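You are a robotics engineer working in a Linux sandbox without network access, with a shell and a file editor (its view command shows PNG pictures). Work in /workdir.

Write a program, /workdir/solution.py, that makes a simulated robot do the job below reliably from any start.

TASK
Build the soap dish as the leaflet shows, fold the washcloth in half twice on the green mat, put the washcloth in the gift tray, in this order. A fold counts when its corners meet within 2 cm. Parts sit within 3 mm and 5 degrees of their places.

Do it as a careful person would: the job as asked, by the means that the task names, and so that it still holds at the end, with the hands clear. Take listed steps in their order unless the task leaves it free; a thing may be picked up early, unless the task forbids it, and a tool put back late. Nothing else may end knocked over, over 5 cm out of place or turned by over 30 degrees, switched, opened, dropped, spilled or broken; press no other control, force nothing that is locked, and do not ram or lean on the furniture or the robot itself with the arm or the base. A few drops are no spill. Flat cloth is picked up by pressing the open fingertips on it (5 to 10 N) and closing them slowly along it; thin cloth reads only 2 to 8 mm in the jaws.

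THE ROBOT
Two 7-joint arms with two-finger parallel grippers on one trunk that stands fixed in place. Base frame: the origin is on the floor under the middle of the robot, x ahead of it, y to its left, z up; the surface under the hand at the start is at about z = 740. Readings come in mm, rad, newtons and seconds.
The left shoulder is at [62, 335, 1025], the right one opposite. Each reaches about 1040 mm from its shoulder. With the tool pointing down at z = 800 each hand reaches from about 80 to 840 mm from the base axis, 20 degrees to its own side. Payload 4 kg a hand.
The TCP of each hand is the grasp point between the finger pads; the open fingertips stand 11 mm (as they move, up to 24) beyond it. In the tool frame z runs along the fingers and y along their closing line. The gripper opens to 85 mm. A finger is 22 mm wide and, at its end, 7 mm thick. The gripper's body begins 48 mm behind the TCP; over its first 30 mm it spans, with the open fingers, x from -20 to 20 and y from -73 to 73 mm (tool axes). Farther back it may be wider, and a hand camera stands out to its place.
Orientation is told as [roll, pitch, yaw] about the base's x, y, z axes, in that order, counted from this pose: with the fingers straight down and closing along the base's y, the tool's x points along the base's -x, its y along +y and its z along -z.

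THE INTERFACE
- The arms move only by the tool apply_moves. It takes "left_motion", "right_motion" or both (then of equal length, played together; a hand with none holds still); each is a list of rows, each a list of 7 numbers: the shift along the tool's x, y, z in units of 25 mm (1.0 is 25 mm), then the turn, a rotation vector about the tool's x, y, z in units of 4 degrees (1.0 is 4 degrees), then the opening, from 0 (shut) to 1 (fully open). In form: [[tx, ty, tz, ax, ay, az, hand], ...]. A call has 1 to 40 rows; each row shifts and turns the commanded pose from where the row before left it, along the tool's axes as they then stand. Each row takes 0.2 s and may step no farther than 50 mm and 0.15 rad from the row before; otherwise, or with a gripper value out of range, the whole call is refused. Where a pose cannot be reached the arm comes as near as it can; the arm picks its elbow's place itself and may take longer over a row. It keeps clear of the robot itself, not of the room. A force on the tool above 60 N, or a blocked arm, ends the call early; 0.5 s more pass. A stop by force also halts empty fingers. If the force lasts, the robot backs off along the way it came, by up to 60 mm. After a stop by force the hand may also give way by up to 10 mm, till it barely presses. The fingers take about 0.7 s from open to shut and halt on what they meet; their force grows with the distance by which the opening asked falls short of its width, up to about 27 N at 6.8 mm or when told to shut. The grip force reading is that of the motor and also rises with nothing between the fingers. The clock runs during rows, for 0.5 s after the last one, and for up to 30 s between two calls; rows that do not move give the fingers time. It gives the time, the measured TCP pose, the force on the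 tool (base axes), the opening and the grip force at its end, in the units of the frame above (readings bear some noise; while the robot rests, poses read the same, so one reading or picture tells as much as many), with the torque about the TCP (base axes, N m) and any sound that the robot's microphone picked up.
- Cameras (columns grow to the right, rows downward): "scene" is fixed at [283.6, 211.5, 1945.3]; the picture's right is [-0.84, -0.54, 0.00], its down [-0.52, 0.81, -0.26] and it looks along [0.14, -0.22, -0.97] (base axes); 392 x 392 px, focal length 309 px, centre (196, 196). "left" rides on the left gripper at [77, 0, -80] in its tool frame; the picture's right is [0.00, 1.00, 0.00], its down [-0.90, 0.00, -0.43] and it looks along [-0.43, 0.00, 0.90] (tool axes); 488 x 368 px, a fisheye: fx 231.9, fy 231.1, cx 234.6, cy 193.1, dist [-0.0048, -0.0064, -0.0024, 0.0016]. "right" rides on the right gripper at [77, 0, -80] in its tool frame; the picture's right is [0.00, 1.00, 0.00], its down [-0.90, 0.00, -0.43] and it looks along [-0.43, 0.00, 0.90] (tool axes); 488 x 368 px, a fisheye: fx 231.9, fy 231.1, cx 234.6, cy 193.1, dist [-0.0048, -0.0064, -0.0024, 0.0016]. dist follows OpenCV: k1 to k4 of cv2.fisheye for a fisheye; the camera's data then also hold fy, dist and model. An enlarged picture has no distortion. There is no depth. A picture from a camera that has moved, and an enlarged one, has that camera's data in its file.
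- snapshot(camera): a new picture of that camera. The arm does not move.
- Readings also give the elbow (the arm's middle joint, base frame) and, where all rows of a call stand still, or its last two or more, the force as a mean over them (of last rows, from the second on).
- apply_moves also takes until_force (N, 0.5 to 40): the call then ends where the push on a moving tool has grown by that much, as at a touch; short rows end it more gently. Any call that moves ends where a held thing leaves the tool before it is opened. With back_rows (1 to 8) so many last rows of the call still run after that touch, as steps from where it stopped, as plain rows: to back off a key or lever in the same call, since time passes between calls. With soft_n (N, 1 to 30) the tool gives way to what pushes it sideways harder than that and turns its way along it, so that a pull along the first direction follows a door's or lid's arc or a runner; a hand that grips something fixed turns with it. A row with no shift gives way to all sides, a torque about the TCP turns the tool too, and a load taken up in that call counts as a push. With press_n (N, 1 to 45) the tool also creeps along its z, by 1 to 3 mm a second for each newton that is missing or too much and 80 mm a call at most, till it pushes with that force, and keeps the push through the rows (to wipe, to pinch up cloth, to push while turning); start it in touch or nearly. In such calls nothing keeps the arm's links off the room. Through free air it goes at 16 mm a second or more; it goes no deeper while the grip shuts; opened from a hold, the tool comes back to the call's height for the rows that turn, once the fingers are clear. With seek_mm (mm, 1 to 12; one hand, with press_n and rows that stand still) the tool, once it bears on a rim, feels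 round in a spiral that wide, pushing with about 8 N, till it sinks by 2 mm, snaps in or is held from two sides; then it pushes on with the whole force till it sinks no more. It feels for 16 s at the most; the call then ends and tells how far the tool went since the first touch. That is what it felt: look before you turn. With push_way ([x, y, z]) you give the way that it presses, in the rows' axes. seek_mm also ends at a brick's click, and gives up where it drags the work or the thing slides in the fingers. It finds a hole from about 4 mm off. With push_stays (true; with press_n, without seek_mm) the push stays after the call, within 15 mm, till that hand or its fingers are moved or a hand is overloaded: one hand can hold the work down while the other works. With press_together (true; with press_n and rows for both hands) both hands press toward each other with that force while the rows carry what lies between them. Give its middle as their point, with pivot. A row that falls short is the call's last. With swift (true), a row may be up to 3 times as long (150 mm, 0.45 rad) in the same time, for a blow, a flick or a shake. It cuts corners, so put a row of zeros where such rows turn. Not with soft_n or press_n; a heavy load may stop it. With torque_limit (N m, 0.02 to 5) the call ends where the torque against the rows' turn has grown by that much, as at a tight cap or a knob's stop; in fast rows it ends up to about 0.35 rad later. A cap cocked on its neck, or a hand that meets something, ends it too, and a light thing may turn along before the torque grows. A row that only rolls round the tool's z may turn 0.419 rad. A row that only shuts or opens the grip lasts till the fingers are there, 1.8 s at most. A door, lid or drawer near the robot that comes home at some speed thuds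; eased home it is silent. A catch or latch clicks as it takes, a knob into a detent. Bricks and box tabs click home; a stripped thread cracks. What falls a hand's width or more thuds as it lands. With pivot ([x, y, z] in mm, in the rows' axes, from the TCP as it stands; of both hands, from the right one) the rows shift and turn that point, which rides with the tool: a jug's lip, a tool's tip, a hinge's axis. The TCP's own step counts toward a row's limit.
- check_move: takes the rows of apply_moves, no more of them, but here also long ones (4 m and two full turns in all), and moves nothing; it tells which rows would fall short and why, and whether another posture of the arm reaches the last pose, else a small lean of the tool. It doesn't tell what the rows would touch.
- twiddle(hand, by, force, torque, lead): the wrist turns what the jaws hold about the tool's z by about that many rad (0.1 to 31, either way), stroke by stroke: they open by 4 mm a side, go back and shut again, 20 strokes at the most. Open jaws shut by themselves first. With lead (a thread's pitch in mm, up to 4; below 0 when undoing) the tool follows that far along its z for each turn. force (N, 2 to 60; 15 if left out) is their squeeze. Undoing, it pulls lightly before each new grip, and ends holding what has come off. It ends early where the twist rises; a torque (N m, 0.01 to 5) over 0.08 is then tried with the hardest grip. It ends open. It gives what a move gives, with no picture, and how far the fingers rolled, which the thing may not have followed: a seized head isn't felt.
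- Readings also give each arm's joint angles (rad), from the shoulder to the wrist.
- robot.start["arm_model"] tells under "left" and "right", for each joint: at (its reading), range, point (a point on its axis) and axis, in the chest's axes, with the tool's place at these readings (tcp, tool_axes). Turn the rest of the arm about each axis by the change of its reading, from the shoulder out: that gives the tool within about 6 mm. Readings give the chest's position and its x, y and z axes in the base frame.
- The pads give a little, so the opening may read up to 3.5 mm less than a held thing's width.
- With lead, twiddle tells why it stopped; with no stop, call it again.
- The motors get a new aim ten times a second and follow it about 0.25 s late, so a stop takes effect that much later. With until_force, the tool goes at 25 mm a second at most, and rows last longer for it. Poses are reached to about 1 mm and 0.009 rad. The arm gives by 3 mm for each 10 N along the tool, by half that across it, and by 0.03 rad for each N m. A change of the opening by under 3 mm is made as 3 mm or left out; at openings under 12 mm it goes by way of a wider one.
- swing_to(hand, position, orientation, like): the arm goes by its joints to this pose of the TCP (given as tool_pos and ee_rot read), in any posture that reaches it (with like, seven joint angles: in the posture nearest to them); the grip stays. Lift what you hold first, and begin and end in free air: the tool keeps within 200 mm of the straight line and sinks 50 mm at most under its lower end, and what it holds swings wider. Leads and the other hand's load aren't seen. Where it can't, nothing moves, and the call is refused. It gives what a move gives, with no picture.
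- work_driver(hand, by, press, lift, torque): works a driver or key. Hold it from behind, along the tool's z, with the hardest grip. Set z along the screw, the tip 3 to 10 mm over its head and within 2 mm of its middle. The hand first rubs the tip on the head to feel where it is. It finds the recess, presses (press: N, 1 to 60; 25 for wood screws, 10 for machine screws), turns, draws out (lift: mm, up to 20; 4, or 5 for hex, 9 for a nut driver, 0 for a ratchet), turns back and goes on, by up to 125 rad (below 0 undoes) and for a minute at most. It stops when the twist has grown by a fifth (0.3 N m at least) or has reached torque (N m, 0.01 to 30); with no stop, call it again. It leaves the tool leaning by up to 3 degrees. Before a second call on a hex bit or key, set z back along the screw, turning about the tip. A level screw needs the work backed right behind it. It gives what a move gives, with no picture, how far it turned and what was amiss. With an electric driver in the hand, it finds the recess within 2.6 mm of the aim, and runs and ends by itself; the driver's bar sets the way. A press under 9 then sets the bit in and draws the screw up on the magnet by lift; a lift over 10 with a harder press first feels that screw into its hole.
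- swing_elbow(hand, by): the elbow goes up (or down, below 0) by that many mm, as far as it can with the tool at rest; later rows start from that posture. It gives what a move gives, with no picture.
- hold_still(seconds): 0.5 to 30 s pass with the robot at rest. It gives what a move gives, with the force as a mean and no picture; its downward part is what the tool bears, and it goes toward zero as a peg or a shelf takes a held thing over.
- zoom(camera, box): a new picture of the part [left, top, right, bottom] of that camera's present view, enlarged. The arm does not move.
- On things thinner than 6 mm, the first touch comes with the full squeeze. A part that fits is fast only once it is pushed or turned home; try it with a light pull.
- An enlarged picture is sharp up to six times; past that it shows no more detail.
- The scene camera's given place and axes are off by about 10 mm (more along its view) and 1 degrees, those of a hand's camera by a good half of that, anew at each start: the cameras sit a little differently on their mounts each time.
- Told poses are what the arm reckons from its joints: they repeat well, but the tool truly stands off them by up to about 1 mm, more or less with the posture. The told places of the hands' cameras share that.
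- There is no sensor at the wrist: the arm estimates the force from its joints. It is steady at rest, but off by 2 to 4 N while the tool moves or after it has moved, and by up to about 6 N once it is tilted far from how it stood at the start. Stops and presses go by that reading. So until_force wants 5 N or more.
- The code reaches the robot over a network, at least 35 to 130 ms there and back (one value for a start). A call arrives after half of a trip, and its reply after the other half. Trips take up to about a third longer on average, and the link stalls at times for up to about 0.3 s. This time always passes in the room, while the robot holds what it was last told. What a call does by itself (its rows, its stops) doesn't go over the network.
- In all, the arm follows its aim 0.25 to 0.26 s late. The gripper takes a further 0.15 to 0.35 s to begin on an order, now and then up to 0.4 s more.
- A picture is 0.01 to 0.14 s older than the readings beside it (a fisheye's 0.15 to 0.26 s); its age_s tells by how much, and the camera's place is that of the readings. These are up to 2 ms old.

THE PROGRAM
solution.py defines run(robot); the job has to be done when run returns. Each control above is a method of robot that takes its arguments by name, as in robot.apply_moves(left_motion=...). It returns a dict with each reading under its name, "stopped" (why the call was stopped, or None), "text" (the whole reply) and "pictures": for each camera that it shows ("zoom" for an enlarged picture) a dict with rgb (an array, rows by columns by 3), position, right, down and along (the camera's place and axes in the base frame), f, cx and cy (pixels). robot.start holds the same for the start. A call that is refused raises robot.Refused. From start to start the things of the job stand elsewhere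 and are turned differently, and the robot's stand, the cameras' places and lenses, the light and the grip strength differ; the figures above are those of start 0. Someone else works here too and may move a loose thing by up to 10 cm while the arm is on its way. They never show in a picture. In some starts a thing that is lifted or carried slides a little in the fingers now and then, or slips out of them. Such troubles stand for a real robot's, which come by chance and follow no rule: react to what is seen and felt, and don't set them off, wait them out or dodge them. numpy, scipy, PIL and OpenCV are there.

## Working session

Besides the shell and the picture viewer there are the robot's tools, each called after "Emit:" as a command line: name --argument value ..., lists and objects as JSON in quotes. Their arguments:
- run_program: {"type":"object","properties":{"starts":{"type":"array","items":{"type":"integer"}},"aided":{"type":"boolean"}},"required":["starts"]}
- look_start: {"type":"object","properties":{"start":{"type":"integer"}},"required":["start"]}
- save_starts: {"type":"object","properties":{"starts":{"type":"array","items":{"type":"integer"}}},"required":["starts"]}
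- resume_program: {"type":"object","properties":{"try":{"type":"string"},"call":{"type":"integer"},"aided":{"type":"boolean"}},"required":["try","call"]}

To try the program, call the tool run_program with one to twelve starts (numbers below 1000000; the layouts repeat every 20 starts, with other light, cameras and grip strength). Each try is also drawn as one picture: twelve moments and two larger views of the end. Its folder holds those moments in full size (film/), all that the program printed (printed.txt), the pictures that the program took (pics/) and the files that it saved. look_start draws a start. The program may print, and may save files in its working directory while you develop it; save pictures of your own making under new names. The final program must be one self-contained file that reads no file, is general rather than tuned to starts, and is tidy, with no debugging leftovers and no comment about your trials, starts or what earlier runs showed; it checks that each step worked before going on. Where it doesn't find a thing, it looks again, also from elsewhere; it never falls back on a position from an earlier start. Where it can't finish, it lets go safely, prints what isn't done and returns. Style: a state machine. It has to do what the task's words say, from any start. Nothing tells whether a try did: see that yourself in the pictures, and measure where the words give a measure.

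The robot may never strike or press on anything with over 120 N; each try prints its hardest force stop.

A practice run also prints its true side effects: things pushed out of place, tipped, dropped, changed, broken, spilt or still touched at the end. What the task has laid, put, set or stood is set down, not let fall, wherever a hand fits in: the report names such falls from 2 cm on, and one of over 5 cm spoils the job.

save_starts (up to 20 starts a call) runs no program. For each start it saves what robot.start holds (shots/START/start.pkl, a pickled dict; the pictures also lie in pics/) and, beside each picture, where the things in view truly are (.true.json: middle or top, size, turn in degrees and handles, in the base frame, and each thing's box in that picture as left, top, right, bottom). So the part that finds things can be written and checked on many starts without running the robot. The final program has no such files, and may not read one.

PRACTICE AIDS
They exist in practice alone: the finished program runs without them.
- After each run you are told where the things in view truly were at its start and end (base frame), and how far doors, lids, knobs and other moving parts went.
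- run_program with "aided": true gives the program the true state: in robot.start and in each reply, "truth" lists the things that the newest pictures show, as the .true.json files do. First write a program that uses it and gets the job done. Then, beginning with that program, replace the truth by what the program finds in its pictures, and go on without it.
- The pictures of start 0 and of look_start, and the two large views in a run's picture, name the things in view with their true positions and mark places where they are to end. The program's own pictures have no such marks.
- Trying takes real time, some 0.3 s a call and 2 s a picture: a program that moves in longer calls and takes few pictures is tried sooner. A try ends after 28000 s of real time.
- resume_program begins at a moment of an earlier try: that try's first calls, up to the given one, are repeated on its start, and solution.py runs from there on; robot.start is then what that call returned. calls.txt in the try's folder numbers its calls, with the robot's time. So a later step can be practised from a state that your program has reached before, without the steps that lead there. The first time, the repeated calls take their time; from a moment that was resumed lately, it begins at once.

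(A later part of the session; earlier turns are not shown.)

View /workdir/v/scenes0.png

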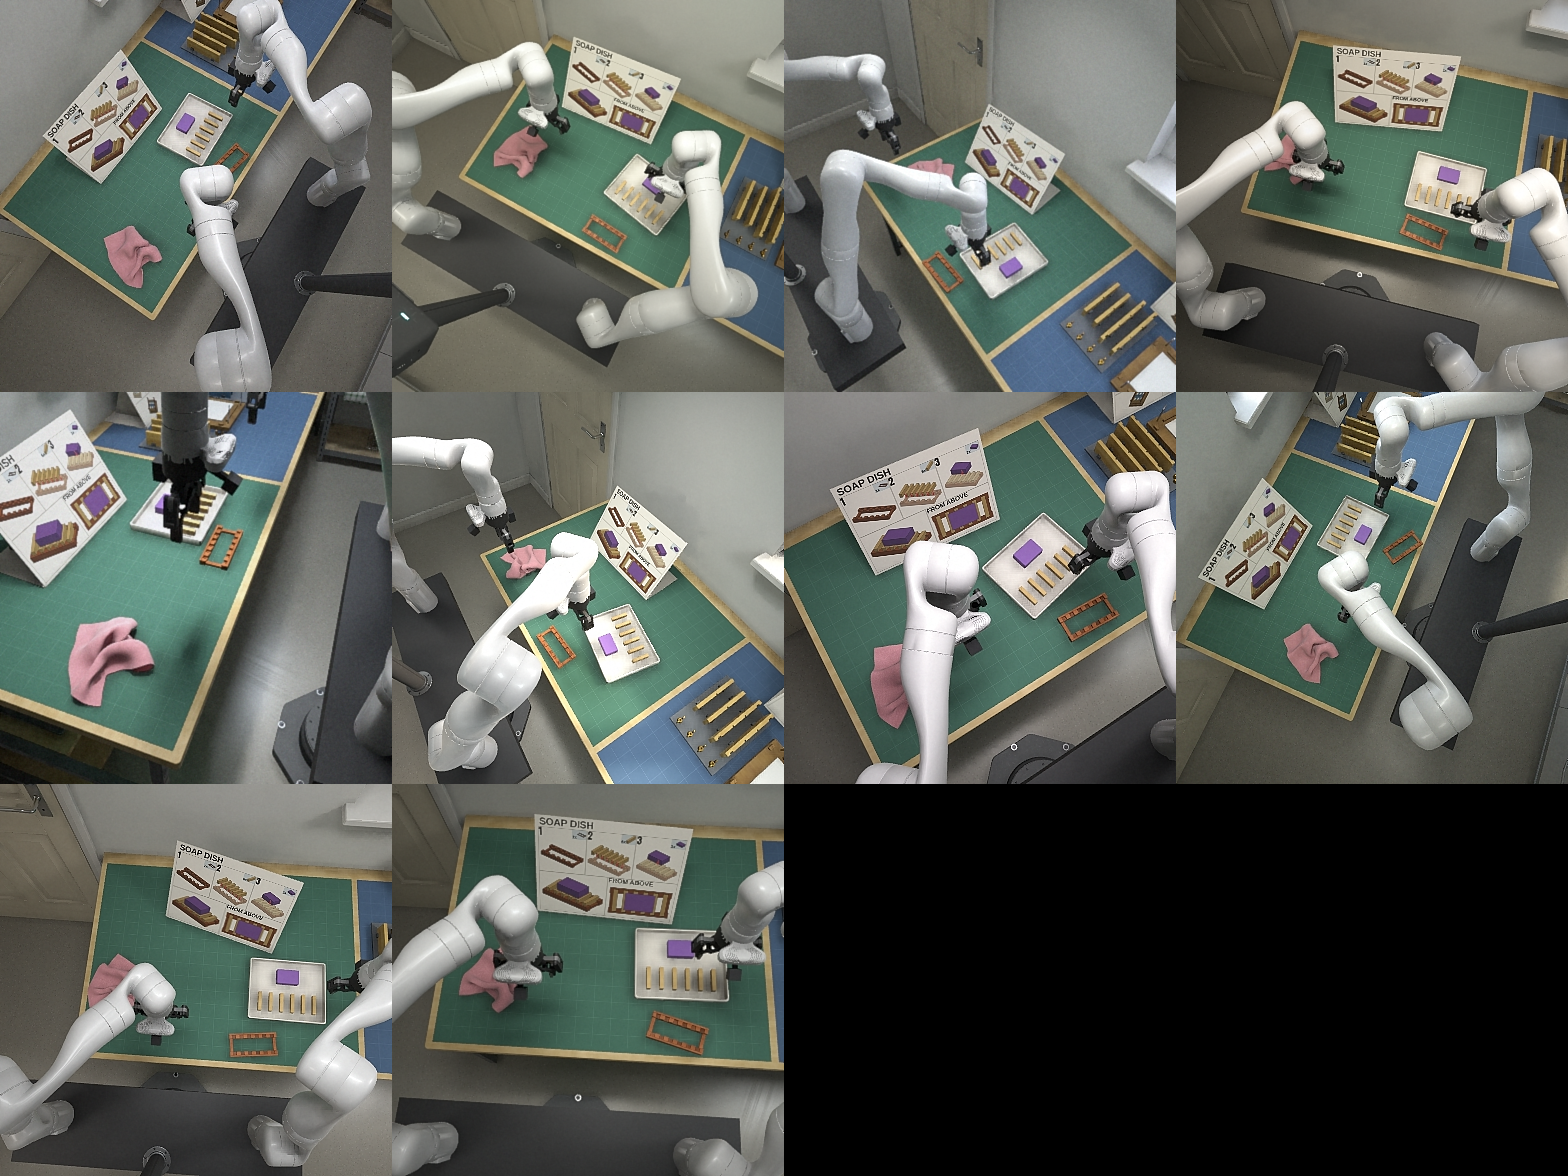

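View /workdir/v/scenes1.png

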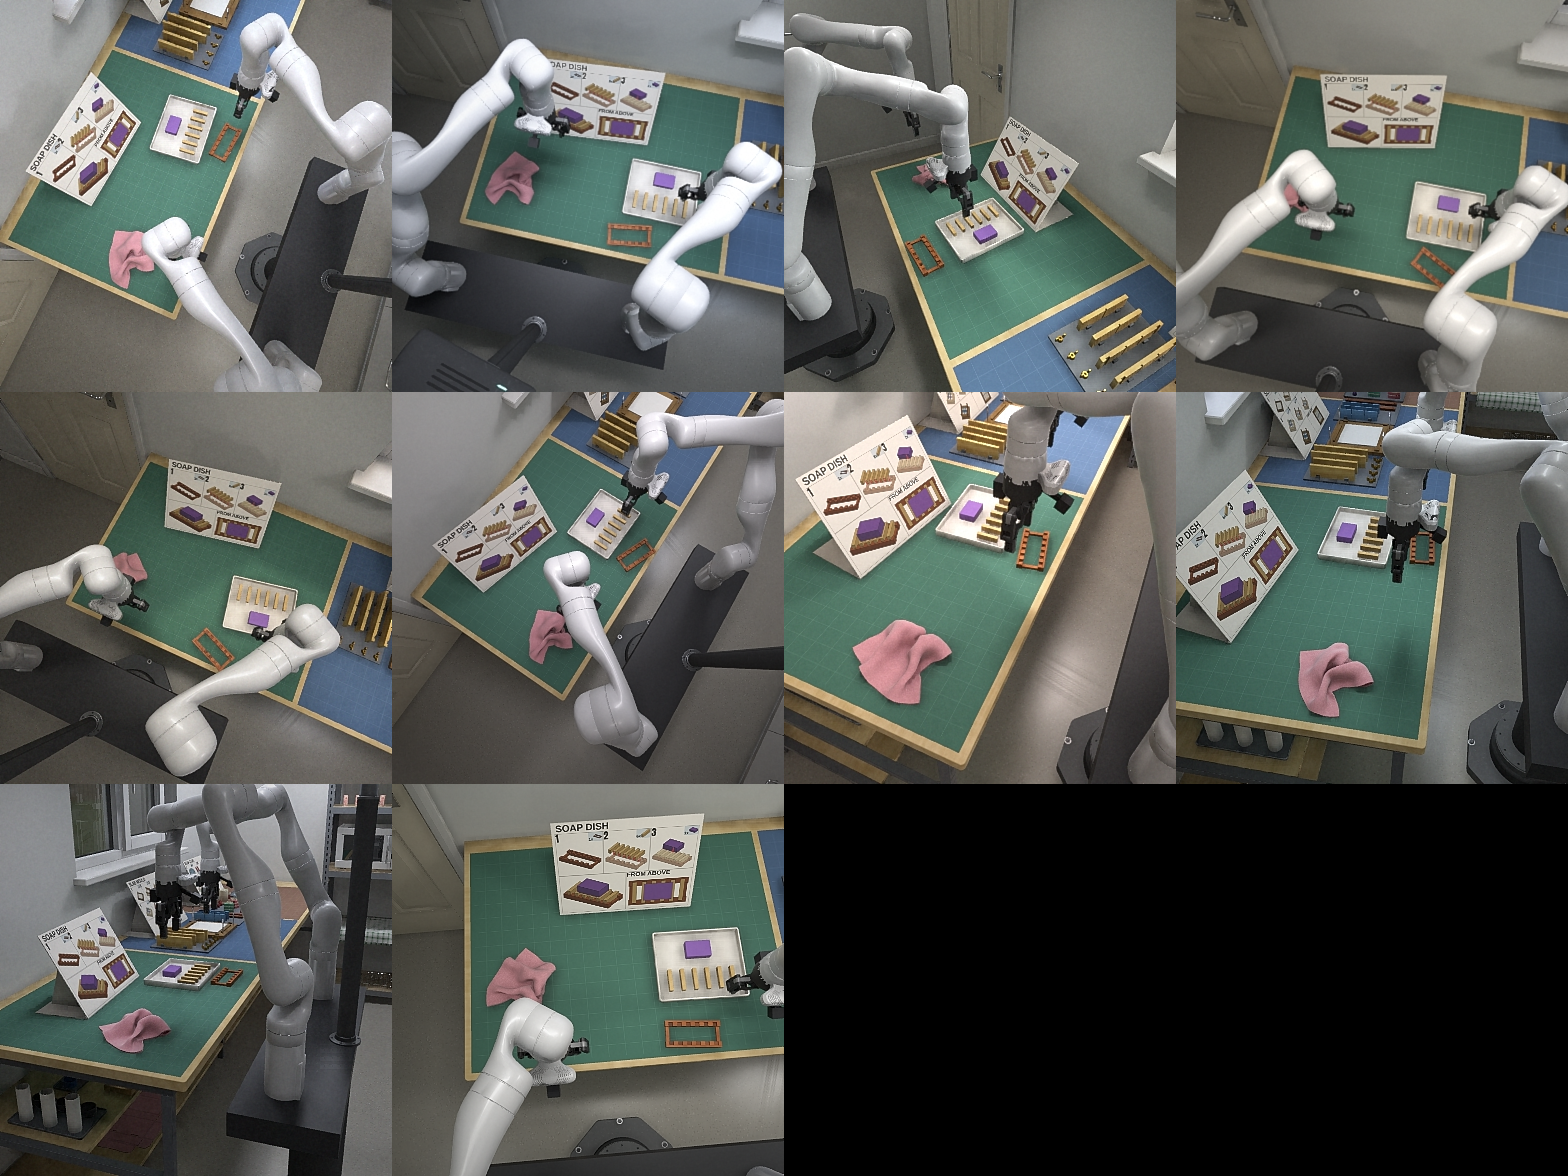

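```bash
cd /workdir; python3 -c "
import pickle, json, numpy as np
for i in range(20):
    s=pickle.load(open(f'shots/{i}/start.pkl','rb'))
    T=json.load(open(f'shots/{i}/pics/000_scene.true.json'))['things']
    print('---',i,'L',s['left_tool_pos'],'R',s['right_tool_pos'],'chest',s['chest position'], s['chest axes'][0], 'cam',s['pictures']['scene']['position'])
    n=0
    for t in T:
        if t['name']=='wooden slat':
            n+=1
            if n>1: continue
        print('   ',t['name'],t.get('centre',t.get('top')),t.get('size'),t.get('yaw'),t.get('own_corners',''),t.get('lies_open',''), t.get('top_z',''))
    print('    slats',n)
"
```

```text
--- 0 L [373.7, 44.2, 1050.1] R [490.9, -374.9, 1039.8] chest [0.0, -0.0, 1024.9] [1.0, 0.0004, 0.0] cam [ 283.6  211.5 1945.3]
    soap dish frame [432.0, -258.0, 748.0] [162.0, 78.0, 17.0] -102.0   
    wooden slat [583.0, -214.0, 754.0] [67.0, 12.0, 18.0] -177.0   
    violet soap bar [681.0, -305.0, 757.0] [78.0, 52.0, 25.0] -87.0   
    washcloth [547.0, 248.0, 758.0] None None [[599.0, 202.0, 743.0], [500.0, 245.0, 743.0], [451.0, 346.0, 752.0], [683.0, 275.0, 745.0]] 0.44 797.0
    green mat [734.0, -80.0, 740.0] [960.0, 730.0] 90.0   
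    gift tray [634.0, -307.0, 745.0] [260.0, 210.0] -87.0   
    gift tray [634.0, -307.0, 752.0] [270.0, 220.0, 24.0] -87.0   
    wing nut [661.0, -650.0, 758.0] [35.0, 17.0, 21.0] -180.0   
    slats 6
--- 1 L [534.5, 98.1, 1021.6] R [537.4, -323.0, 1007.5] chest [-0.2, 0.1, 1024.8] [1.0, 0.0004, 0.0] cam [ 188.3 -238.3 1972.3]
    soap dish frame [333.0, -227.0, 748.0] [162.0, 78.0, 17.0] -94.0   
    wooden slat [530.0, -197.0, 754.0] [67.0, 12.0, 18.0] 168.0   
    violet soap bar [602.0, -309.0, 757.0] [78.0, 52.0, 25.0] -102.0   
    washcloth [467.0, 223.0, 758.0] None None [[523.0, 183.0, 743.0], [420.0, 212.0, 743.0], [359.0, 307.0, 748.0], [596.0, 271.0, 744.0]] 0.44 798.0
    green mat [634.0, -80.0, 740.0] [960.0, 730.0] 90.0   
    gift tray [556.0, -300.0, 745.0] [260.0, 210.0] -102.0   
    gift tray [556.0, -300.0, 752.0] [270.0, 220.0, 24.0] -102.0   
    leaflet [845.0, -6.0, 873.0] [420.0, 193.0, 265.0] -86.0   
    wing nut [561.0, -650.0, 758.0] [35.0, 17.0, 21.0] -180.0   
    short wall [709.0, -650.0, 773.0] [171.0, 12.0, 50.0] -180.0   
    slats 6
--- 2 L [455.2, 64.9, 1089.3] R [473.3, -443.0, 1010.4] chest [-0.1, -0.0, 1024.8] [1.0, 0.0004, 0.0] cam [ 126.  -943.1 2080.3]
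    soap dish frame [411.0, -317.0, 748.0] [162.0, 78.0, 17.0] -86.0   
    wooden slat [729.0, -369.0, 754.0] [67.0, 12.0, 18.0] 88.0   
    violet soap bar [631.0, -459.0, 757.0] [78.0, 52.0, 25.0] 178.0   
    washcloth [625.0, 111.0, 760.0] None None [[663.0, 51.0, 743.0], [581.0, 118.0, 743.0], [564.0, 231.0, 749.0], [749.0, 118.0, 745.0]] 0.41 801.0
    green mat [734.0, -180.0, 740.0] [960.0, 730.0] 90.0   
    gift tray [632.0, -412.0, 745.0] [260.0, 210.0] 178.0   
    gift tray [632.0, -412.0, 752.0] [270.0, 220.0, 24.0] 178.0   
    wing nut [661.0, -750.0, 758.0] [35.0, 17.0, 21.0] -180.0   
    slats 6
--- 3 L [516.1, 169.4, 997.3] R [460.9, -288.2, 1066.6] chest [-0.1, 0.0, 1024.7] [1.0, 0.0004, 0.0] cam [ 274.3  -40.  1977.8]
    soap dish frame [434.0, -207.0, 748.0] [162.0, 78.0, 17.0] -100.0   
    wooden slat [574.0, -157.0, 754.0] [67.0, 12.0, 18.0] 178.0   
    violet soap bar [664.0, -255.0, 757.0] [78.0, 52.0, 25.0] -92.0   
    washcloth [597.0, 313.0, 760.0] None None [[641.0, 257.0, 743.0], [552.0, 315.0, 743.0], [521.0, 425.0, 749.0], [722.0, 326.0, 745.0]] 0.41 800.0
    green mat [734.0, -30.0, 740.0] [960.0, 730.0] 90.0   
    gift tray [617.0, -253.0, 745.0] [260.0, 210.0] -92.0   
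    gift tray [617.0, -253.0, 752.0] [270.0, 220.0, 24.0] -92.0   
    leaflet [903.0, 24.0, 873.0] [420.0, 193.0, 265.0] -82.0   
    slats 6
--- 4 L [498.2, 216.7, 1051.0] R [484.4, -246.9, 1066.4] chest [-0.0, 0.1, 1024.8] [1.0, 0.0004, 0.0] cam [ 260.9  830.8 1553.4]
    soap dish frame [507.0, -84.0, 748.0] [162.0, 78.0, 17.0] -89.0   
    wooden slat [628.0, -110.0, 754.0] [67.0, 12.0, 18.0] -180.0   
    violet soap bar [721.0, -205.0, 757.0] [78.0, 52.0, 25.0] -90.0   
    washcloth [626.0, 342.0, 759.0] None None [[645.0, 274.0, 743.0], [563.0, 369.0, 744.0], [589.0, 466.0, 743.0], [735.0, 295.0, 744.0]] 0.37 798.0
    green mat [784.0, 20.0, 740.0] [960.0, 730.0] 90.0   
    gift tray [674.0, -205.0, 745.0] [260.0, 210.0] -90.0   
    gift tray [674.0, -205.0, 752.0] [270.0, 220.0, 24.0] -90.0   
    slats 6
--- 5 L [430.4, 161.8, 1070.3] R [505.5, -198.6, 1018.7] chest [0.1, -0.0, 1024.8] [1.0, 0.0, 0.0] cam [ 290.9 -578.2 1832.8]
    soap dish frame [434.0, -139.0, 748.0] [162.0, 78.0, 17.0] -86.0   
    wooden slat [681.0, -356.0, 754.0] [67.0, 12.0, 18.0] -11.0   
    violet soap bar [607.0, -245.0, 757.0] [78.0, 52.0, 25.0] 79.0   
    washcloth [510.0, 292.0, 759.0] None None [[559.0, 237.0, 743.0], [463.0, 286.0, 743.0], [425.0, 389.0, 750.0], [633.0, 325.0, 745.0]] 0.43 797.0
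    green mat [734.0, -30.0, 740.0] [960.0, 730.0] 90.0   
    gift tray [654.0, -254.0, 745.0] [260.0, 210.0] 79.0   
    gift tray [654.0, -254.0, 752.0] [270.0, 220.0, 24.0] 79.0   
    slats 6
--- 6 L [542.7, 26.3, 1086.1] R [524.7, -343.4, 996.2] chest [0.2, -0.0, 1024.8] [1.0, 0.0004, 0.0] cam [ 320.3   98.3 1973.9]
    soap dish frame [440.0, -342.0, 748.0] [162.0, 78.0, 17.0] -93.0   
    wooden slat [583.0, -227.0, 754.0] [67.0, 12.0, 18.0] -167.0   
    violet soap bar [695.0, -299.0, 757.0] [78.0, 52.0, 25.0] -77.0   
    washcloth [556.0, 181.0, 759.0] None None [[615.0, 139.0, 743.0], [512.0, 170.0, 743.0], [454.0, 273.0, 747.0], [681.0, 227.0, 745.0]] 0.44 798.0
    green mat [734.0, -130.0, 740.0] [960.0, 730.0] 90.0   
    gift tray [649.0, -310.0, 745.0] [260.0, 210.0] -77.0   
    gift tray [649.0, -310.0, 752.0] [270.0, 220.0, 24.0] -77.0   
    slats 6
--- 7 L [438.5, 138.6, 1065.5] R [486.7, -242.3, 1067.3] chest [-0.2, -0.2, 1024.8] [1.0, 0.0004, 0.0] cam [ 304.8  281.3 1978. ]
    soap dish frame [381.0, -215.0, 748.0] [162.0, 78.0, 17.0] 58.0   
    wooden slat [648.0, -299.0, 754.0] [67.0, 12.0, 18.0] -4.0   
    violet soap bar [562.0, -197.0, 757.0] [78.0, 52.0, 25.0] 86.0   
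    washcloth [552.0, 328.0, 760.0] None None [[601.0, 277.0, 743.0], [506.0, 330.0, 743.0], [472.0, 438.0, 748.0], [681.0, 342.0, 745.0]] 0.41 799.0
    green mat [684.0, 20.0, 740.0] [960.0, 730.0] 90.0   
    gift tray [609.0, -201.0, 745.0] [260.0, 210.0] 86.0   
    gift tray [609.0, -201.0, 752.0] [270.0, 220.0, 24.0] 86.0   
    slats 6
--- 8 L [376.4, 2.0, 995.5] R [474.1, -513.2, 1022.7] chest [-0.1, -0.1, 1024.9] [1.0, 0.0, 0.0] cam [ 212.5  -98.4 2011.2]
    soap dish frame [332.0, -294.0, 748.0] [162.0, 78.0, 17.0] -84.0   
    wooden slat [485.0, -311.0, 754.0] [67.0, 12.0, 18.0] 179.0   
    violet soap bar [577.0, -407.0, 757.0] [78.0, 52.0, 25.0] -91.0   
    washcloth [505.0, 182.0, 759.0] None None [[553.0, 131.0, 743.0], [456.0, 179.0, 743.0], [421.0, 283.0, 749.0], [627.0, 209.0, 745.0]] 0.42 798.0
    green mat [634.0, -180.0, 740.0] [960.0, 730.0] 90.0   
    gift tray [530.0, -407.0, 745.0] [260.0, 210.0] -91.0   
    gift tray [530.0, -407.0, 752.0] [270.0, 220.0, 24.0] -91.0   
    wing nut [561.0, -750.0, 758.0] [35.0, 17.0, 21.0] 180.0   
    wing nut [561.0, -800.0, 758.0] [35.0, 17.0, 21.0] 180.0   
    short wall [709.0, -750.0, 773.0] [171.0, 12.0, 50.0] 180.0   
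    wing nut [561.0, -850.0, 758.0] [35.0, 17.0, 21.0] 180.0   
    slats 6
--- 9 L [451.5, 89.6, 1030.6] R [524.6, -343.5, 1003.8] chest [-0.1, 0.1, 1024.8] [1.0, 0.0004, 0.0] cam [ 150.9  -61.3 1954.1]
    soap dish frame [384.0, -295.0, 748.0] [162.0, 78.0, 17.0] -105.0   
    wooden slat [542.0, -210.0, 754.0] [67.0, 12.0, 18.0] -179.0   
    violet soap bar [636.0, -304.0, 757.0] [78.0, 52.0, 25.0] -89.0   
    washcloth [515.0, 217.0, 761.0] None None [[556.0, 159.0, 743.0], [473.0, 228.0, 743.0], [458.0, 340.0, 750.0], [638.0, 212.0, 745.0]] 0.4 802.0
    green mat [684.0, -80.0, 740.0] [960.0, 730.0] 90.0   
    gift tray [589.0, -304.0, 745.0] [260.0, 210.0] -89.0   
    gift tray [589.0, -304.0, 752.0] [270.0, 220.0, 24.0] -89.0   
    wing nut [611.0, -650.0, 758.0] [35.0, 17.0, 21.0] -180.0   
    leaflet [831.0, -76.0, 873.0] [420.0, 193.0, 265.0] -93.0   
    wing nut [611.0, -700.0, 758.0] [35.0, 17.0, 21.0] -180.0   
    short wall [759.0, -650.0, 773.0] [171.0, 12.0, 50.0] -180.0   
    slats 6
--- 10 L [530.0, 119.5, 1005.8] R [510.0, -396.9, 1048.5] chest [-0.0, 0.1, 1024.7] [1.0, 0.0004, 0.0] cam [ 445.8  144.1 1971.5]
    soap dish frame [537.0, -375.0, 748.0] [162.0, 78.0, 17.0] -96.0   
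    wooden slat [673.0, -272.0, 754.0] [67.0, 12.0, 18.0] -175.0   
    violet soap bar [774.0, -358.0, 757.0] [78.0, 52.0, 25.0] -85.0   
    washcloth [702.0, 209.0, 760.0] None None [[723.0, 136.0, 743.0], [650.0, 234.0, 743.0], [668.0, 335.0, 743.0], [809.0, 149.0, 744.0]] 0.4 796.0
    green mat [834.0, -130.0, 740.0] [960.0, 730.0] 90.0   
    gift tray [727.0, -362.0, 745.0] [260.0, 210.0] -85.0   
    gift tray [727.0, -362.0, 752.0] [270.0, 220.0, 24.0] -85.0   
    slats 6
--- 11 L [539.4, 66.4, 1082.5] R [435.4, -412.2, 1052.6] chest [0.1, -0.0, 1024.8] [1.0, 0.0004, 0.0] cam [ 156.1 -129.1 1970.7]
    soap dish frame [338.0, -264.0, 748.0] [162.0, 78.0, 17.0] -81.0   
    wooden slat [478.0, -260.0, 754.0] [67.0, 12.0, 18.0] -180.0   
    violet soap bar [571.0, -355.0, 757.0] [78.0, 52.0, 25.0] -90.0   
    washcloth [454.0, 195.0, 759.0] None None [[515.0, 155.0, 743.0], [397.0, 172.0, 744.0], [344.0, 257.0, 745.0], [568.0, 237.0, 744.0]] 0.38 793.0
    green mat [634.0, -130.0, 740.0] [960.0, 730.0] 90.0   
    gift tray [524.0, -355.0, 745.0] [260.0, 210.0] -90.0   
    gift tray [524.0, -355.0, 752.0] [270.0, 220.0, 24.0] -90.0   
    leaflet [785.0, -50.0, 873.0] [420.0, 193.0, 265.0] -85.0   
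    wing nut [561.0, -700.0, 758.0] [35.0, 17.0, 21.0] -180.0   
    slats 6
--- 12 L [538.2, 74.7, 1038.7] R [542.7, -363.8, 992.2] chest [-0.1, 0.1, 1025.0] [1.0, 0.0004, 0.0] cam [  294.3 -1004.3  1607.6]
    soap dish frame [420.0, -295.0, 748.0] [162.0, 78.0, 17.0] -84.0   
    wooden slat [740.0, -215.0, 754.0] [67.0, 12.0, 18.0] 95.0   
    violet soap bar [653.0, -316.0, 757.0] [78.0, 52.0, 25.0] -175.0   
    washcloth [608.0, 115.0, 761.0] None None [[644.0, 52.0, 743.0], [566.0, 126.0, 743.0], [558.0, 240.0, 747.0], [733.0, 107.0, 745.0]] 0.4 804.0
    green mat [734.0, -180.0, 740.0] [960.0, 730.0] 90.0   
    gift tray [649.0, -269.0, 745.0] [260.0, 210.0] -175.0   
    gift tray [649.0, -269.0, 752.0] [270.0, 220.0, 24.0] -175.0   
    slats 6
--- 13 L [453.3, 76.5, 1079.1] R [530.6, -378.2, 1036.1] chest [-0.1, -0.1, 1024.9] [1.0, 0.0004, 0.0] cam [ 287.5  -64.5 2002.3]
    soap dish frame [374.0, -292.0, 748.0] [162.0, 78.0, 17.0] -117.0   
    wooden slat [528.0, -210.0, 754.0] [67.0, 12.0, 18.0] -180.0   
    violet soap bar [621.0, -305.0, 757.0] [78.0, 52.0, 25.0] -90.0   
    washcloth [547.0, 229.0, 761.0] None None [[601.0, 184.0, 743.0], [501.0, 229.0, 743.0], [453.0, 320.0, 750.0], [668.0, 263.0, 745.0]] 0.39 802.0
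    green mat [684.0, -80.0, 740.0] [960.0, 730.0] 90.0   
    gift tray [574.0, -305.0, 745.0] [260.0, 210.0] -90.0   
    gift tray [574.0, -305.0, 752.0] [270.0, 220.0, 24.0] -90.0   
    wing nut [611.0, -650.0, 758.0] [35.0, 17.0, 21.0] -180.0   
    wing nut [611.0, -700.0, 758.0] [35.0, 17.0, 21.0] -180.0   
    short wall [759.0, -650.0, 773.0] [171.0, 12.0, 50.0] -180.0   
    slats 6
--- 14 L [376.3, -1.1, 1055.7] R [435.7, -451.2, 1073.8] chest [0.1, 0.0, 1024.7] [1.0, 0.0, 0.0] cam [ 271.4 -254.6 1994. ]
    soap dish frame [377.0, -307.0, 748.0] [162.0, 78.0, 17.0] 67.0   
    wooden slat [667.0, -502.0, 754.0] [67.0, 12.0, 18.0] 11.0   
    violet soap bar [558.0, -426.0, 757.0] [78.0, 52.0, 25.0] 101.0   
    washcloth [492.0, 148.0, 760.0] None None [[525.0, 85.0, 743.0], [447.0, 159.0, 743.0], [440.0, 275.0, 748.0], [615.0, 151.0, 745.0]] 0.41 801.0
    green mat [684.0, -180.0, 740.0] [960.0, 730.0] 90.0   
    gift tray [604.0, -417.0, 745.0] [260.0, 210.0] 101.0   
    gift tray [604.0, -417.0, 752.0] [270.0, 220.0, 24.0] 101.0   
    slats 6
--- 15 L [450.8, 91.1, 1035.7] R [456.3, -294.4, 1070.3] chest [-0.1, 0.3, 1024.9] [1.0, 0.0004, 0.0] cam [ 283.4  232.4 1985.8]
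    soap dish frame [370.0, -263.0, 748.0] [162.0, 78.0, 17.0] -112.0   
    wooden slat [526.0, -215.0, 754.0] [67.0, 12.0, 18.0] 178.0   
    violet soap bar [616.0, -313.0, 757.0] [78.0, 52.0, 25.0] -92.0   
    washcloth [486.0, 221.0, 760.0] None None [[506.0, 152.0, 743.0], [423.0, 248.0, 744.0], [451.0, 346.0, 743.0], [595.0, 173.0, 744.0]] 0.38 798.0
    green mat [684.0, -80.0, 740.0] [960.0, 730.0] 90.0   
    gift tray [569.0, -312.0, 745.0] [260.0, 210.0] -92.0   
    gift tray [569.0, -312.0, 752.0] [270.0, 220.0, 24.0] -92.0   
    slats 6
--- 16 L [449.6, 98.2, 1032.5] R [502.1, -207.7, 1049.0] chest [-0.1, -0.1, 1024.8] [1.0, 0.0004, 0.0] cam [ 236.7  763.4 1607.2]
    soap dish frame [487.0, -182.0, 748.0] [162.0, 78.0, 17.0] -77.0   
    wooden slat [629.0, -168.0, 754.0] [67.0, 12.0, 18.0] -178.0   
    violet soap bar [725.0, -259.0, 757.0] [78.0, 52.0, 25.0] -88.0   
    washcloth [637.0, 291.0, 759.0] None None [[693.0, 246.0, 743.0], [592.0, 282.0, 743.0], [544.0, 391.0, 748.0], [760.0, 331.0, 745.0]] 0.43 800.0
    green mat [784.0, -30.0, 740.0] [960.0, 730.0] 90.0   
    gift tray [678.0, -261.0, 745.0] [260.0, 210.0] -88.0   
    gift tray [678.0, -261.0, 752.0] [270.0, 220.0, 24.0] -88.0   
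    slats 6
--- 17 L [511.3, 183.5, 1029.0] R [496.4, -222.0, 1021.5] chest [-0.1, 0.1, 1024.8] [1.0, 0.0004, 0.0] cam [ 433.1 1128.1 1835.1]
    soap dish frame [482.0, -249.0, 748.0] [162.0, 78.0, 17.0] -85.0   
    wooden slat [645.0, -165.0, 754.0] [67.0, 12.0, 18.0] 178.0   
    violet soap bar [734.0, -263.0, 757.0] [78.0, 52.0, 25.0] -92.0   
    washcloth [647.0, 306.0, 759.0] None None [[665.0, 233.0, 743.0], [591.0, 329.0, 743.0], [610.0, 424.0, 744.0], [752.0, 248.0, 744.0]] 0.37 794.0
    green mat [784.0, -30.0, 740.0] [960.0, 730.0] 90.0   
    gift tray [687.0, -262.0, 745.0] [260.0, 210.0] -92.0   
    gift tray [687.0, -262.0, 752.0] [270.0, 220.0, 24.0] -92.0   
    slats 6
--- 18 L [453.9, 74.7, 1044.4] R [504.9, -448.7, 995.3] chest [0.1, -0.1, 1024.9] [1.0, 0.0004, 0.0] cam [-136.2 1491.2 1450.4]
    soap dish frame [417.0, -390.0, 748.0] [162.0, 78.0, 17.0] -91.0   
    wooden slat [538.0, -267.0, 754.0] [67.0, 12.0, 18.0] -179.0   
    violet soap bar [632.0, -361.0, 757.0] [78.0, 52.0, 25.0] -89.0   
    washcloth [536.0, 154.0, 760.0] None None [[582.0, 102.0, 743.0], [490.0, 160.0, 743.0], [465.0, 269.0, 751.0], [663.0, 158.0, 744.0]] 0.41 801.0
    green mat [684.0, -130.0, 740.0] [960.0, 730.0] 90.0   
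    gift tray [585.0, -361.0, 745.0] [260.0, 210.0] -89.0   
    gift tray [585.0, -361.0, 752.0] [270.0, 220.0, 24.0] -89.0   
    wing nut [611.0, -700.0, 758.0] [35.0, 17.0, 21.0] -180.0   
    wing nut [611.0, -750.0, 758.0] [35.0, 17.0, 21.0] -180.0   
    short wall [759.0, -700.0, 773.0] [171.0, 12.0, 50.0] -180.0   
    wing nut [611.0, -800.0, 758.0] [35.0, 17.0, 21.0] -180.0   
    slats 6
--- 19 L [424.7, 177.6, 1062.1] R [547.8, -305.2, 985.2] chest [0.1, 0.0, 1024.9] [1.0, 0.0004, 0.0] cam [ 321.4  105.5 1973.6]
    soap dish frame [478.0, -205.0, 748.0] [162.0, 78.0, 17.0] 85.0   
    wooden slat [644.0, -160.0, 754.0] [67.0, 12.0, 18.0] 179.0   
    violet soap bar [735.0, -256.0, 757.0] [78.0, 52.0, 25.0] -91.0   
    washcloth [668.0, 274.0, 760.0] None None [[707.0, 214.0, 743.0], [625.0, 284.0, 743.0], [612.0, 399.0, 751.0], [791.0, 275.0, 745.0]] 0.4 804.0
    green mat [784.0, -30.0, 740.0] [960.0, 730.0] 90.0   
    gift tray [688.0, -256.0, 745.0] [260.0, 210.0] -91.0   
    gift tray [688.0, -256.0, 752.0] [270.0, 220.0, 24.0] -91.0   
    wing nut [711.0, -600.0, 758.0] [35.0, 17.0, 21.0] -180.0   
    wing nut [711.0, -650.0, 758.0] [35.0, 17.0, 21.0] -180.0   
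    slats 6
```

```bash
mkdir -p /workdir/dev; cd /workdir; cat > dev/base.py <<'EOF'
import math
import numpy as np
import cv2
from scipy.spatial.transform import Rotation as Rot

R0 = np.diag([-1.0, 1.0, -1.0])
def rpy2R(rpy):
    return Rot.from_euler('xyz', rpy).as_matrix() @ R0
def R2rpy(R):
    return Rot.from_matrix(R @ R0).as_euler('xyz')
def down(yaw=0.0, pitch=0.0, roll=0.0):
    # yaw about z after pitch/roll
    return rpy2R([roll, pitch, yaw])

class Bot:
    def __init__(s, robot):
        s.r = robot
        s.last = robot.start
        s.cmd = {}
        s.grip = {}
        for h in ('left', 'right'):
            s.cmd[h] = s.pose(h)
            s.grip[h] = min(1.0, s.last[h+'_width']/85.0)
    def pose(s, h):
        return np.array(s.last[h+'_tool_pos'], float), rpy2R(s.last[h+'_ee_rot'])
    def rows(s, h, path):
        p, R = s.pose(h)
        out = []
        for (q, Q, g) in path:
            d = R.T @ (np.array(q) - p) / 25.0
            w = Rot.from_matrix(R.T @ Q).as_rotvec() / math.radians(4)
            out.append([*map(float, d), *map(float, w), float(g)])
            p, R = np.array(q, float), Q
        return out
    def line(s, h, q, Q=None, g=None, step=40.0, n=None, ang=0.14):
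        p, R = s.pose(h)
        Q = R if Q is None else Q
        g = s.grip[h] if g is None else g
        w = Rot.from_matrix(R.T @ Q).as_rotvec()
        if n is None:
            n = max(1, math.ceil(np.linalg.norm(np.array(q)-p)/step), math.ceil(np.linalg.norm(w)/ang))
        return [(p + (np.array(q)-p)*(i/n), R @ Rot.from_rotvec(w*i/n).as_matrix(), g) for i in range(1, n+1)]
    def play(s, paths, **kw):
        n = max(len(v) for v in paths.values())
        for a in range(0, n, 40):
            args = {}
            for h, path in paths.items():
                path = path + [path[-1]]*(n-len(path))
                args[h+'_motion'] = s.rows(h, path[a:a+40])
                s.grip[h] = path[min(n, a+40)-1][2]
            s.last = s.r.apply_moves(**args, **kw)
            if s.last['stopped']: break
        return s.last
    def go(s, h, q, Q=None, g=None, step=40.0, n=None, **kw):
        return s.play({h: s.line(h, q, Q, g, step, n)}, **kw)
EOF
cat > dev/e1.py <<'EOF'
def run(robot):
    import time
    b = Bot(robot)
    t0=time.time()
    print([a for a in dir(robot) if not a.startswith('_')])
    r = b.play({'left': b.line('left', [620, 20, 1000], down(0, -0.5)), 'right': b.line('right', [470,-260,880], down(0))})
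    print(r['text']); print(r.keys(), r['pictures'].keys(), time.time()-t0)
    r = robot.snapshot(camera='left'); print(r['text'], r['pictures'].keys(), time.time()-t0)
    r = robot.zoom(camera='left', box=[100, 60, 380, 300]); print(r['text'], {k:(v if k!='rgb' else v.shape) for k,v in r['pictures']['zoom'].items()}, time.time()-t0)
    r = robot.zoom(camera='right', box=[150, 40, 330, 200]); print(r['text'], {k:(v if k!='rgb' else v.shape) for k,v in r['pictures']['zoom'].items()}, time.time()-t0)
    r = robot.zoom(camera='scene', box=[40, 50, 170, 180]); print(r['text'], time.time()-t0)
    r = b.play({'left': b.line('left', [560, 250, 920], down(0)), 'right': b.line('right', [620,-300,880], down(0))})
    print(r['text'], time.time()-t0)
    r = robot.zoom(camera='left', box=[100, 20, 380, 260])
    r = robot.zoom(camera='right', box=[100, 20, 380, 260])
    print(time.time()-t0)
EOF
cat dev/base.py dev/e1.py > solution.py
```

```text
(no output)
```

Emit:
run_program --starts '[0]' --aided true

```text
start 0: the program ran to its end; ended at 5 s after 8 calls; force stops 0; side effects: none; picture: runs/002_start0/film.png
truly, at the start (base frame, mm): soap dish frame middle [432.0, -258.0, 748.0], turned -102.0 degrees; wooden slat middle [583.0, -214.0, 754.0], turned -177.0 degrees; wooden slat middle [585.0, -252.0, 754.0], turned -177.0 degrees; wooden slat middle [587.0, -290.0, 754.0], turned -177.0 degrees; wooden slat middle [589.0, -328.0, 754.0], turned -177.0 degrees; wooden slat middle [591.0, -366.0, 754.0], turned -177.0 degrees; wooden slat middle [592.0, -404.0, 754.0], turned -177.0 degrees; violet soap bar middle [681.0, -305.0, 757.0], turned -87.0 degrees; washcloth middle [547.0, 248.0, 758.0], its own corners [[599.0,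 202.0, 743.0], [500.0, 245.0, 743.0], [451.0, 346.0, 752.0], [683.0, 275.0, 745.0]], 44% lying open; green mat top [734.0, -80.0, 740.0], turned 90.0 degrees; gift tray top [634.0, -307.0, 745.0], turned -87.0 degrees; gift tray middle [634.0, -307.0, 752.0], turned -87.0 degrees; wing nut middle [661.0, -650.0, 758.0], turned -180.0 degrees
truly, at the end (base frame, mm): soap dish frame middle [432.0, -258.0, 748.0], turned -102.0 degrees; wooden slat middle [583.0, -214.0, 754.0], turned -177.0 degrees; wooden slat middle [585.0, -252.0, 754.0], turned -177.0 degrees; wooden slat middle [587.0, -290.0, 754.0], turned -177.0 degrees; wooden slat middle [589.0, -328.0, 754.0], turned -177.0 degrees; wooden slat middle [591.0, -366.0, 754.0], turned -177.0 degrees; wooden slat middle [592.0, -404.0, 754.0], turned -177.0 degrees; violet soap bar middle [681.0, -305.0, 757.0], turned -87.0 degrees; washcloth middle [547.0, 248.0, 758.0], its own corners [[599.0, 202.0, 743.0], [500.0, 245.0, 743.0], [451.0, 346.0, 752.0], [683.0, 275.0, 745.0]], 44% lying open; green mat top [734.0, -80.0, 740.0], turned 90.0 degrees; gift tray top [634.0, -307.0, 745.0], turned -87.0 degrees; gift tray middle [634.0, -307.0, 752.0], turned -87.0 degrees; leaflet middle [915.0, -109.0, 873.0], turned -92.0 degrees; wing nut middle [661.0, -650.0, 758.0], turned -180.0 degrees; short wall middle [809.0, -650.0, 773.0], turned -180.0 degrees; wing nut middle [661.0, -700.0, 758.0], turned -180.0 degrees
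ripper_force: 0.0
right_joint angles: [0.881, 0.658, 1.094, 1.888, -0.684, 1.03, -2.63]
right_elbow: [233.1, -134.0, 1354.1]
left joints allow a turn about the tool's z of: [1.047, -6.283]
right joints allow a turn about the tool's z of: [0.873, -6.283]
chest position: [0.0, -0.0, 1024.9]
chest axes: [[1.0, 0.0, 0.0], [0.0, 1.0, 0.0], [0.0, 0.0, 1.0]]
dict_keys(['stopped', 'text', 't', 'left_tool_pos', 'left_ee_rot', 'left_contact_force', 'left_torque', 'left_width', 'left_gripper_force', 'left_joint angles', 'left_elbow', 'right_tool_pos', 'right_ee_rot', 'right_contact_force', 'right_torque', 'right_width', 'right_gripper_force', 'right_joint angles', 'right_elbow', "left joints allow a turn about the tool's z of", "right joints allow a turn about the tool's z of", 'chest position', 'chest axes', 'truth', 'pictures']) dict_keys([]) 2.4073891639709473
taken dict_keys(['left']) 3.971924066543579
1.30 times; it has an f, cx and cy of its own {'position': array([ 514.2,   18.8, 1033.2]), 'right': array([-0.0032,  1.    ,  0.0011]), 'down': array([0.5894, 0.001 , 0.8078]), 'along': array([ 0.8078,  0.0033, -0.5894]), 'f': 301.8, 'cx': 230.8, 'cy': 272.6, 'age_s': 0.183, 'rgb': (488, 488, 3)} 4.871514081954956
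2.14 times; it has an f, cx and cy of its own {'position': array([ 392.9, -260.7,  960.4]), 'right': array([-5.e-04,  1.e+00, -5.e-04]), 'down': array([9.017e-01, 7.000e-04, 4.324e-01]), 'along': array([ 4.324e-01, -2.000e-04, -9.017e-01]), 'f': 495.5, 'cx': 227.0, 'cy': 445.8, 'age_s': 0.229, 'rgb': (488, 488, 3)} 5.773599863052368
3.02 times; it has an f, cx and cy of its own 6.212412118911743
t: 4.7
left_tool_pos: [560.3, 250.2, 919.6]
left_ee_rot: [-0.004, -0.005, -0.002]
left_contact_force: [3.1, -1.9, 0.2]
left_torque: [0.29, 0.44, 0.15]
left_width: 85.1
left_gripper_force: 0.1
left_joint angles: [-0.096, 0.616, -0.415, 1.482, 0.264, 1.094, 2.773]
left_elbow: [299.0, 359.1, 1370.0]
right_tool_pos: [619.6, -299.9, 880.0]
right_ee_rot: [-0.002, -0.001, 0.002]
right_contact_force: [-0.9, -0.1, -0.1]
right_torque: [-0.07, 0.01, -0.03]
right_width: 85.1
right_gripper_force: 0.1
right_joint angles: [0.536, 0.897, 0.984, 1.347, -0.747, 1.281, -2.665]
right_elbow: [350.0, -167.0, 1283.1]
left joints allow a turn about the tool's z of: [0.873, -6.283]
right joints allow a turn about the tool's z of: [0.524, -6.283]
chest position: [0.0, -0.0, 1024.9]
chest axes: [[1.0, 0.0001, 0.0], [-0.0001, 1.0, 0.0], [0.0, 0.0, 1.0]] 9.034970998764038
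11.108872652053833
```

```bash
cd /workdir; ls -R runs/002_start0; head -30 runs/002_start0/printed.txt; cat runs/002_start0/calls.txt; python3 -c "
import cv2,glob,numpy as np
fs=sorted(glob.glob('runs/002_start0/pics/*.png'))
print(fs)
"
```

```text
runs/002_start0:
calls.txt
film
film.png
pics
printed.txt
solution.py

runs/002_start0/film:
00_0s.png
01_0s.png
02_0s.png
03_0s.png
04_0s.png
05_0s.png
06_5s.png
07_5s.png
08_5s.png
09_5s.png
10_5s.png
11_5s.png

runs/002_start0/pics:
000_left.json
000_left.png
000_right.json
000_right.png
000_scene.json
000_scene.png
002_left.json
002_left.png
003_zoom.json
003_zoom.png
004_zoom.json
004_zoom.png
005_zoom.json
005_zoom.png
007_zoom.json
007_zoom.png
008_zoom.json
008_zoom.png
['Refused', 'start']
t: 2.1
left_tool_pos: [620.2, 19.6, 999.7]
left_ee_rot: [0.0, -0.494, 0.003]
left_contact_force: [0.7, 1.4, -0.2]
left_torque: [-0.19, 0.2, 0.16]
left_width: 85.1
left_gripper_force: 0.1
left_joint angles: [0.485, 0.578, -0.269, 1.361, 0.59, 0.902, 2.155]
left_elbow: [265.1, 229.1, 1377.9]
right_tool_pos: [470.0, -260.1, 880.2]
right_ee_rot: [-0.002, -0.001, 0.002]
right_contact_force: [-0.2, 0.2, -0.2]
right_torque: [-0.08, 0.01, 0.05]
right_width: 85.1
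right_gripper_force: 0.0
right_joint angles: [0.881, 0.658, 1.094, 1.888, -0.684, 1.03, -2.63]
right_elbow: [233.1, -134.0, 1354.1]
left joints allow a turn about the tool's z of: [1.047, -6.283]
right joints allow a turn about the tool's z of: [0.873, -6.283]
chest position: [0.0, -0.0, 1024.9]
chest axes: [[1.0, 0.0, 0.0], [0.0, 1.0, 0.0], [0.0, 0.0, 1.0]]
dict_keys(['stopped', 'text', 't', 'left_tool_pos', 'left_ee_rot', 'left_contact_force', 'left_torque', 'left_width', 'left_gripper_force', 'left_joint angles', 'left_elbow', 'right_tool_pos', 'right_ee_rot', 'right_contact_force', 'right_torque', 'right_width', 'right_gripper_force', 'right_joint angles', 'right_elbow', "left joints allow a turn about the tool's z of", "right joints allow a turn about the tool's z of", 'chest position', 'chest axes', 'truth', 'pictures']) dict_keys([]) 2.4073891639709473
taken dict_keys(['left']) 3.971924066543579
1.30 times; it has an f, cx and cy of its own {'position': array([ 514.2,   18.8, 1033.2]), 'right': array([-0.0032,  1.    ,  0.0011]), 'down': array([0.5894, 0.001 , 0.8078]), 'along': array([ 0.8078,  0.0033, -0.5894]), 'f': 301.8, 'cx': 230.8, 'cy': 272.6, 'age_s': 0.183, 'rgb': (488, 488, 3)} 4.871514081954956
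2.14 times; it has an f, cx and cy of its own {'position': array([ 392.9, -260.7,  960.4]), 'right': array([-5.e-04,  1.e+00, -5.e-04]), 'down': array([9.017e-01, 7.000e-04, 4.324e-01]), 'along': array([ 4.324e-01, -2.000e-04, -9.017e-01]), 'f': 495.5, 'cx': 227.0, 'cy': 445.8, 'age_s': 0.229, 'rgb': (488, 488, 3)} 5.773599863052368
3.02 times; it has an f, cx and cy of its own 6.212412118911743
t: 4.7
left_tool_pos: [560.3, 250.2, 919.6]
left_ee_rot: [-0.004, -0.005, -0.002]
1 2.1 s apply_moves
2 2.2 s snapshot
3 2.3 s zoom
4 2.4 s zoom
5 2.4 s zoom
6 4.7 s apply_moves
7 4.8 s zoom
8 4.8 s zoom
['runs/002_start0/pics/000_left.png', 'runs/002_start0/pics/000_right.png', 'runs/002_start0/pics/000_scene.png', 'runs/002_start0/pics/002_left.png', 'runs/002_start0/pics/003_zoom.png', 'runs/002_start0/pics/004_zoom.png', 'runs/002_start0/pics/005_zoom.png', 'runs/002_start0/pics/007_zoom.png', 'runs/002_start0/pics/008_zoom.png']
```

```bash
cd /workdir; cat > dev/mont.py <<'EOF'
import sys, cv2, numpy as np
def mont(ims, cols, out, scale=1.0):
    ims=[cv2.imread(i) if isinstance(i,str) else i for i in ims]
    ims=[cv2.resize(i,None,fx=scale,fy=scale,interpolation=cv2.INTER_AREA if scale<1 else cv2.INTER_CUBIC) for i in ims]
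    H=max(i.shape[0] for i in ims); W=max(i.shape[1] for i in ims)
    rows=(len(ims)+cols-1)//cols
    g=np.zeros((rows*H,cols*W,3),np.uint8)
    for k,i in enumerate(ims):
        if i.ndim==2: i=np.dstack([i]*3)
        g[(k//cols)*H:(k//cols)*H+i.shape[0],(k%cols)*W:(k%cols)*W+i.shape[1]]=i
    cv2.imwrite(out,g)
if __name__=='__main__':
    mont(sys.argv[4:], int(sys.argv[2]), sys.argv[1], float(sys.argv[3]))
EOF
P=runs/002_start0/pics; python3 dev/mont.py v/a.png 3 1 $P/002_left.png $P/003_zoom.png $P/004_zoom.png $P/005_zoom.png $P/007_zoom.png $P/008_zoom.png
```

```text
(no output)
```

View /workdir/v/a.png

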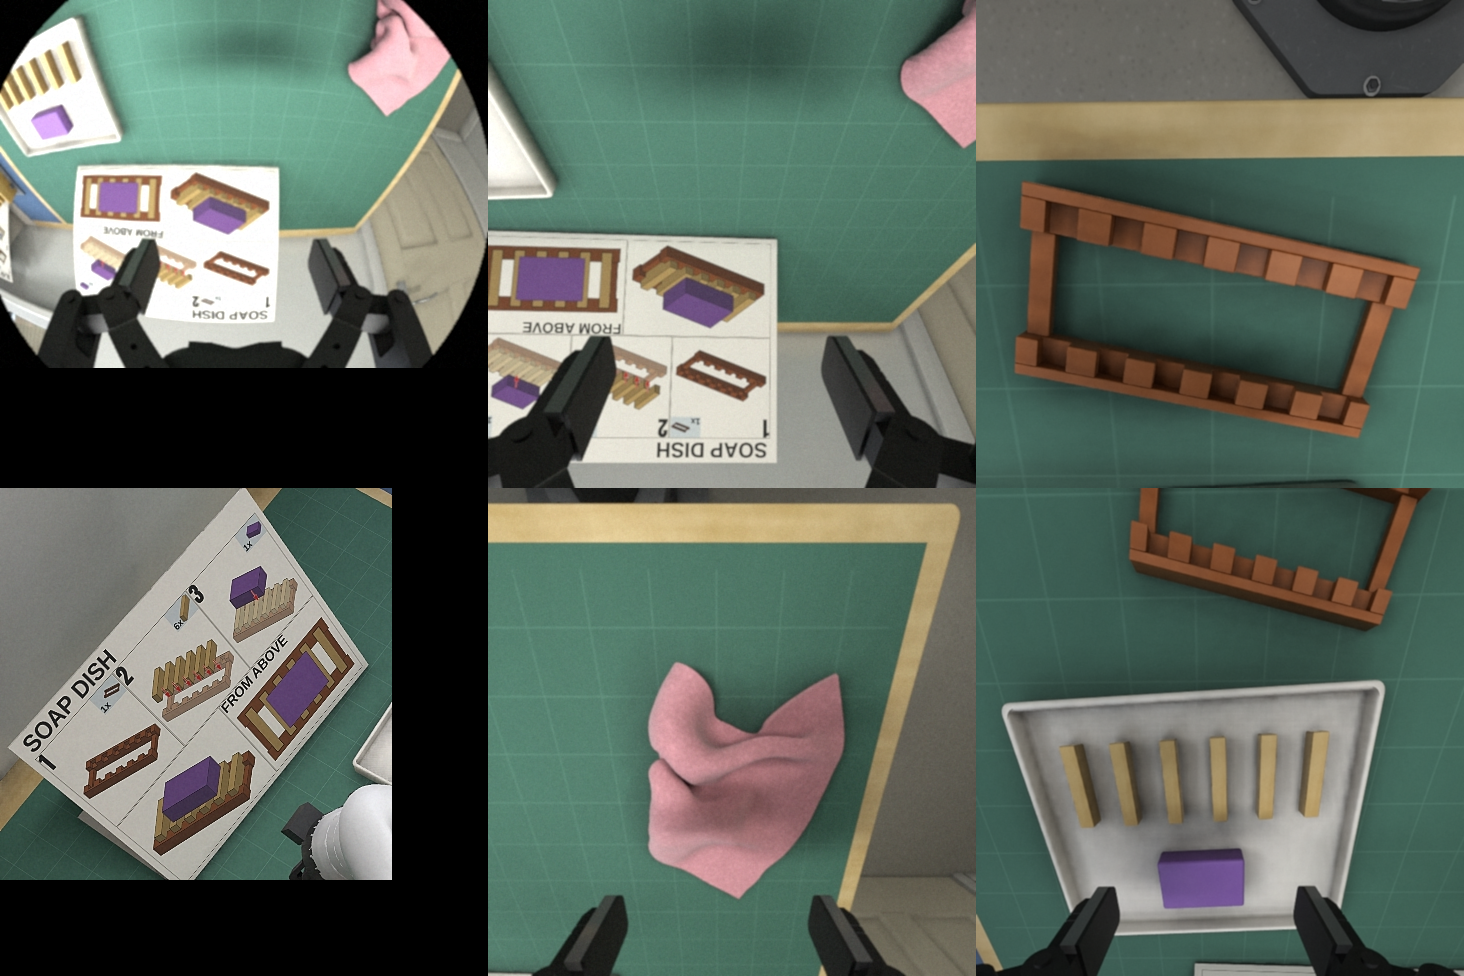

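```bash
cd /workdir; cat > dev/e1.py <<'EOF'
def run(robot):
    b = Bot(robot)
    # leaflet at 915,-109,873
    r = b.play({'left': b.line('left', [700, -60, 1080], down(0, -0.35)), 'right': b.line('right', [500,-500,1000], down(0))})
    r = b.go('left', [720, -110, 1060], down(0, -0.75))
    r = robot.snapshot(camera='left')
    r = robot.zoom(camera='left', box=[114, 0, 354, 240])
    for box in ([120,20,240,140],[230,20,350,140],[120,110,240,230],[230,110,350,230]):
        robot.zoom(camera='left', box=box)
    r = b.go('left', [500, 200, 1000], down(0))
    yaw=math.radians(-12)
    Q=down(yaw, 0.4446)
    cam=np.array([432,-258,900.])
    r = b.go('right', cam - Q@np.array([77,0,-80.]), Q)
    print(r['text'])
    robot.snapshot(camera='right')
    robot.zoom(camera='right', box=[104, 63, 364, 323])
    robot.zoom(camera='right', box=[100, 120, 240, 260])
    robot.zoom(camera='right', box=[230, 120, 370, 260])
    Q=down(yaw, -0.3)
    r = b.go('right', [460,-264,830], Q)
    robot.zoom(camera='right', box=[104, 0, 364, 260])
EOF
cat dev/base.py dev/e1.py > solution.py
```

```text
(no output)
```

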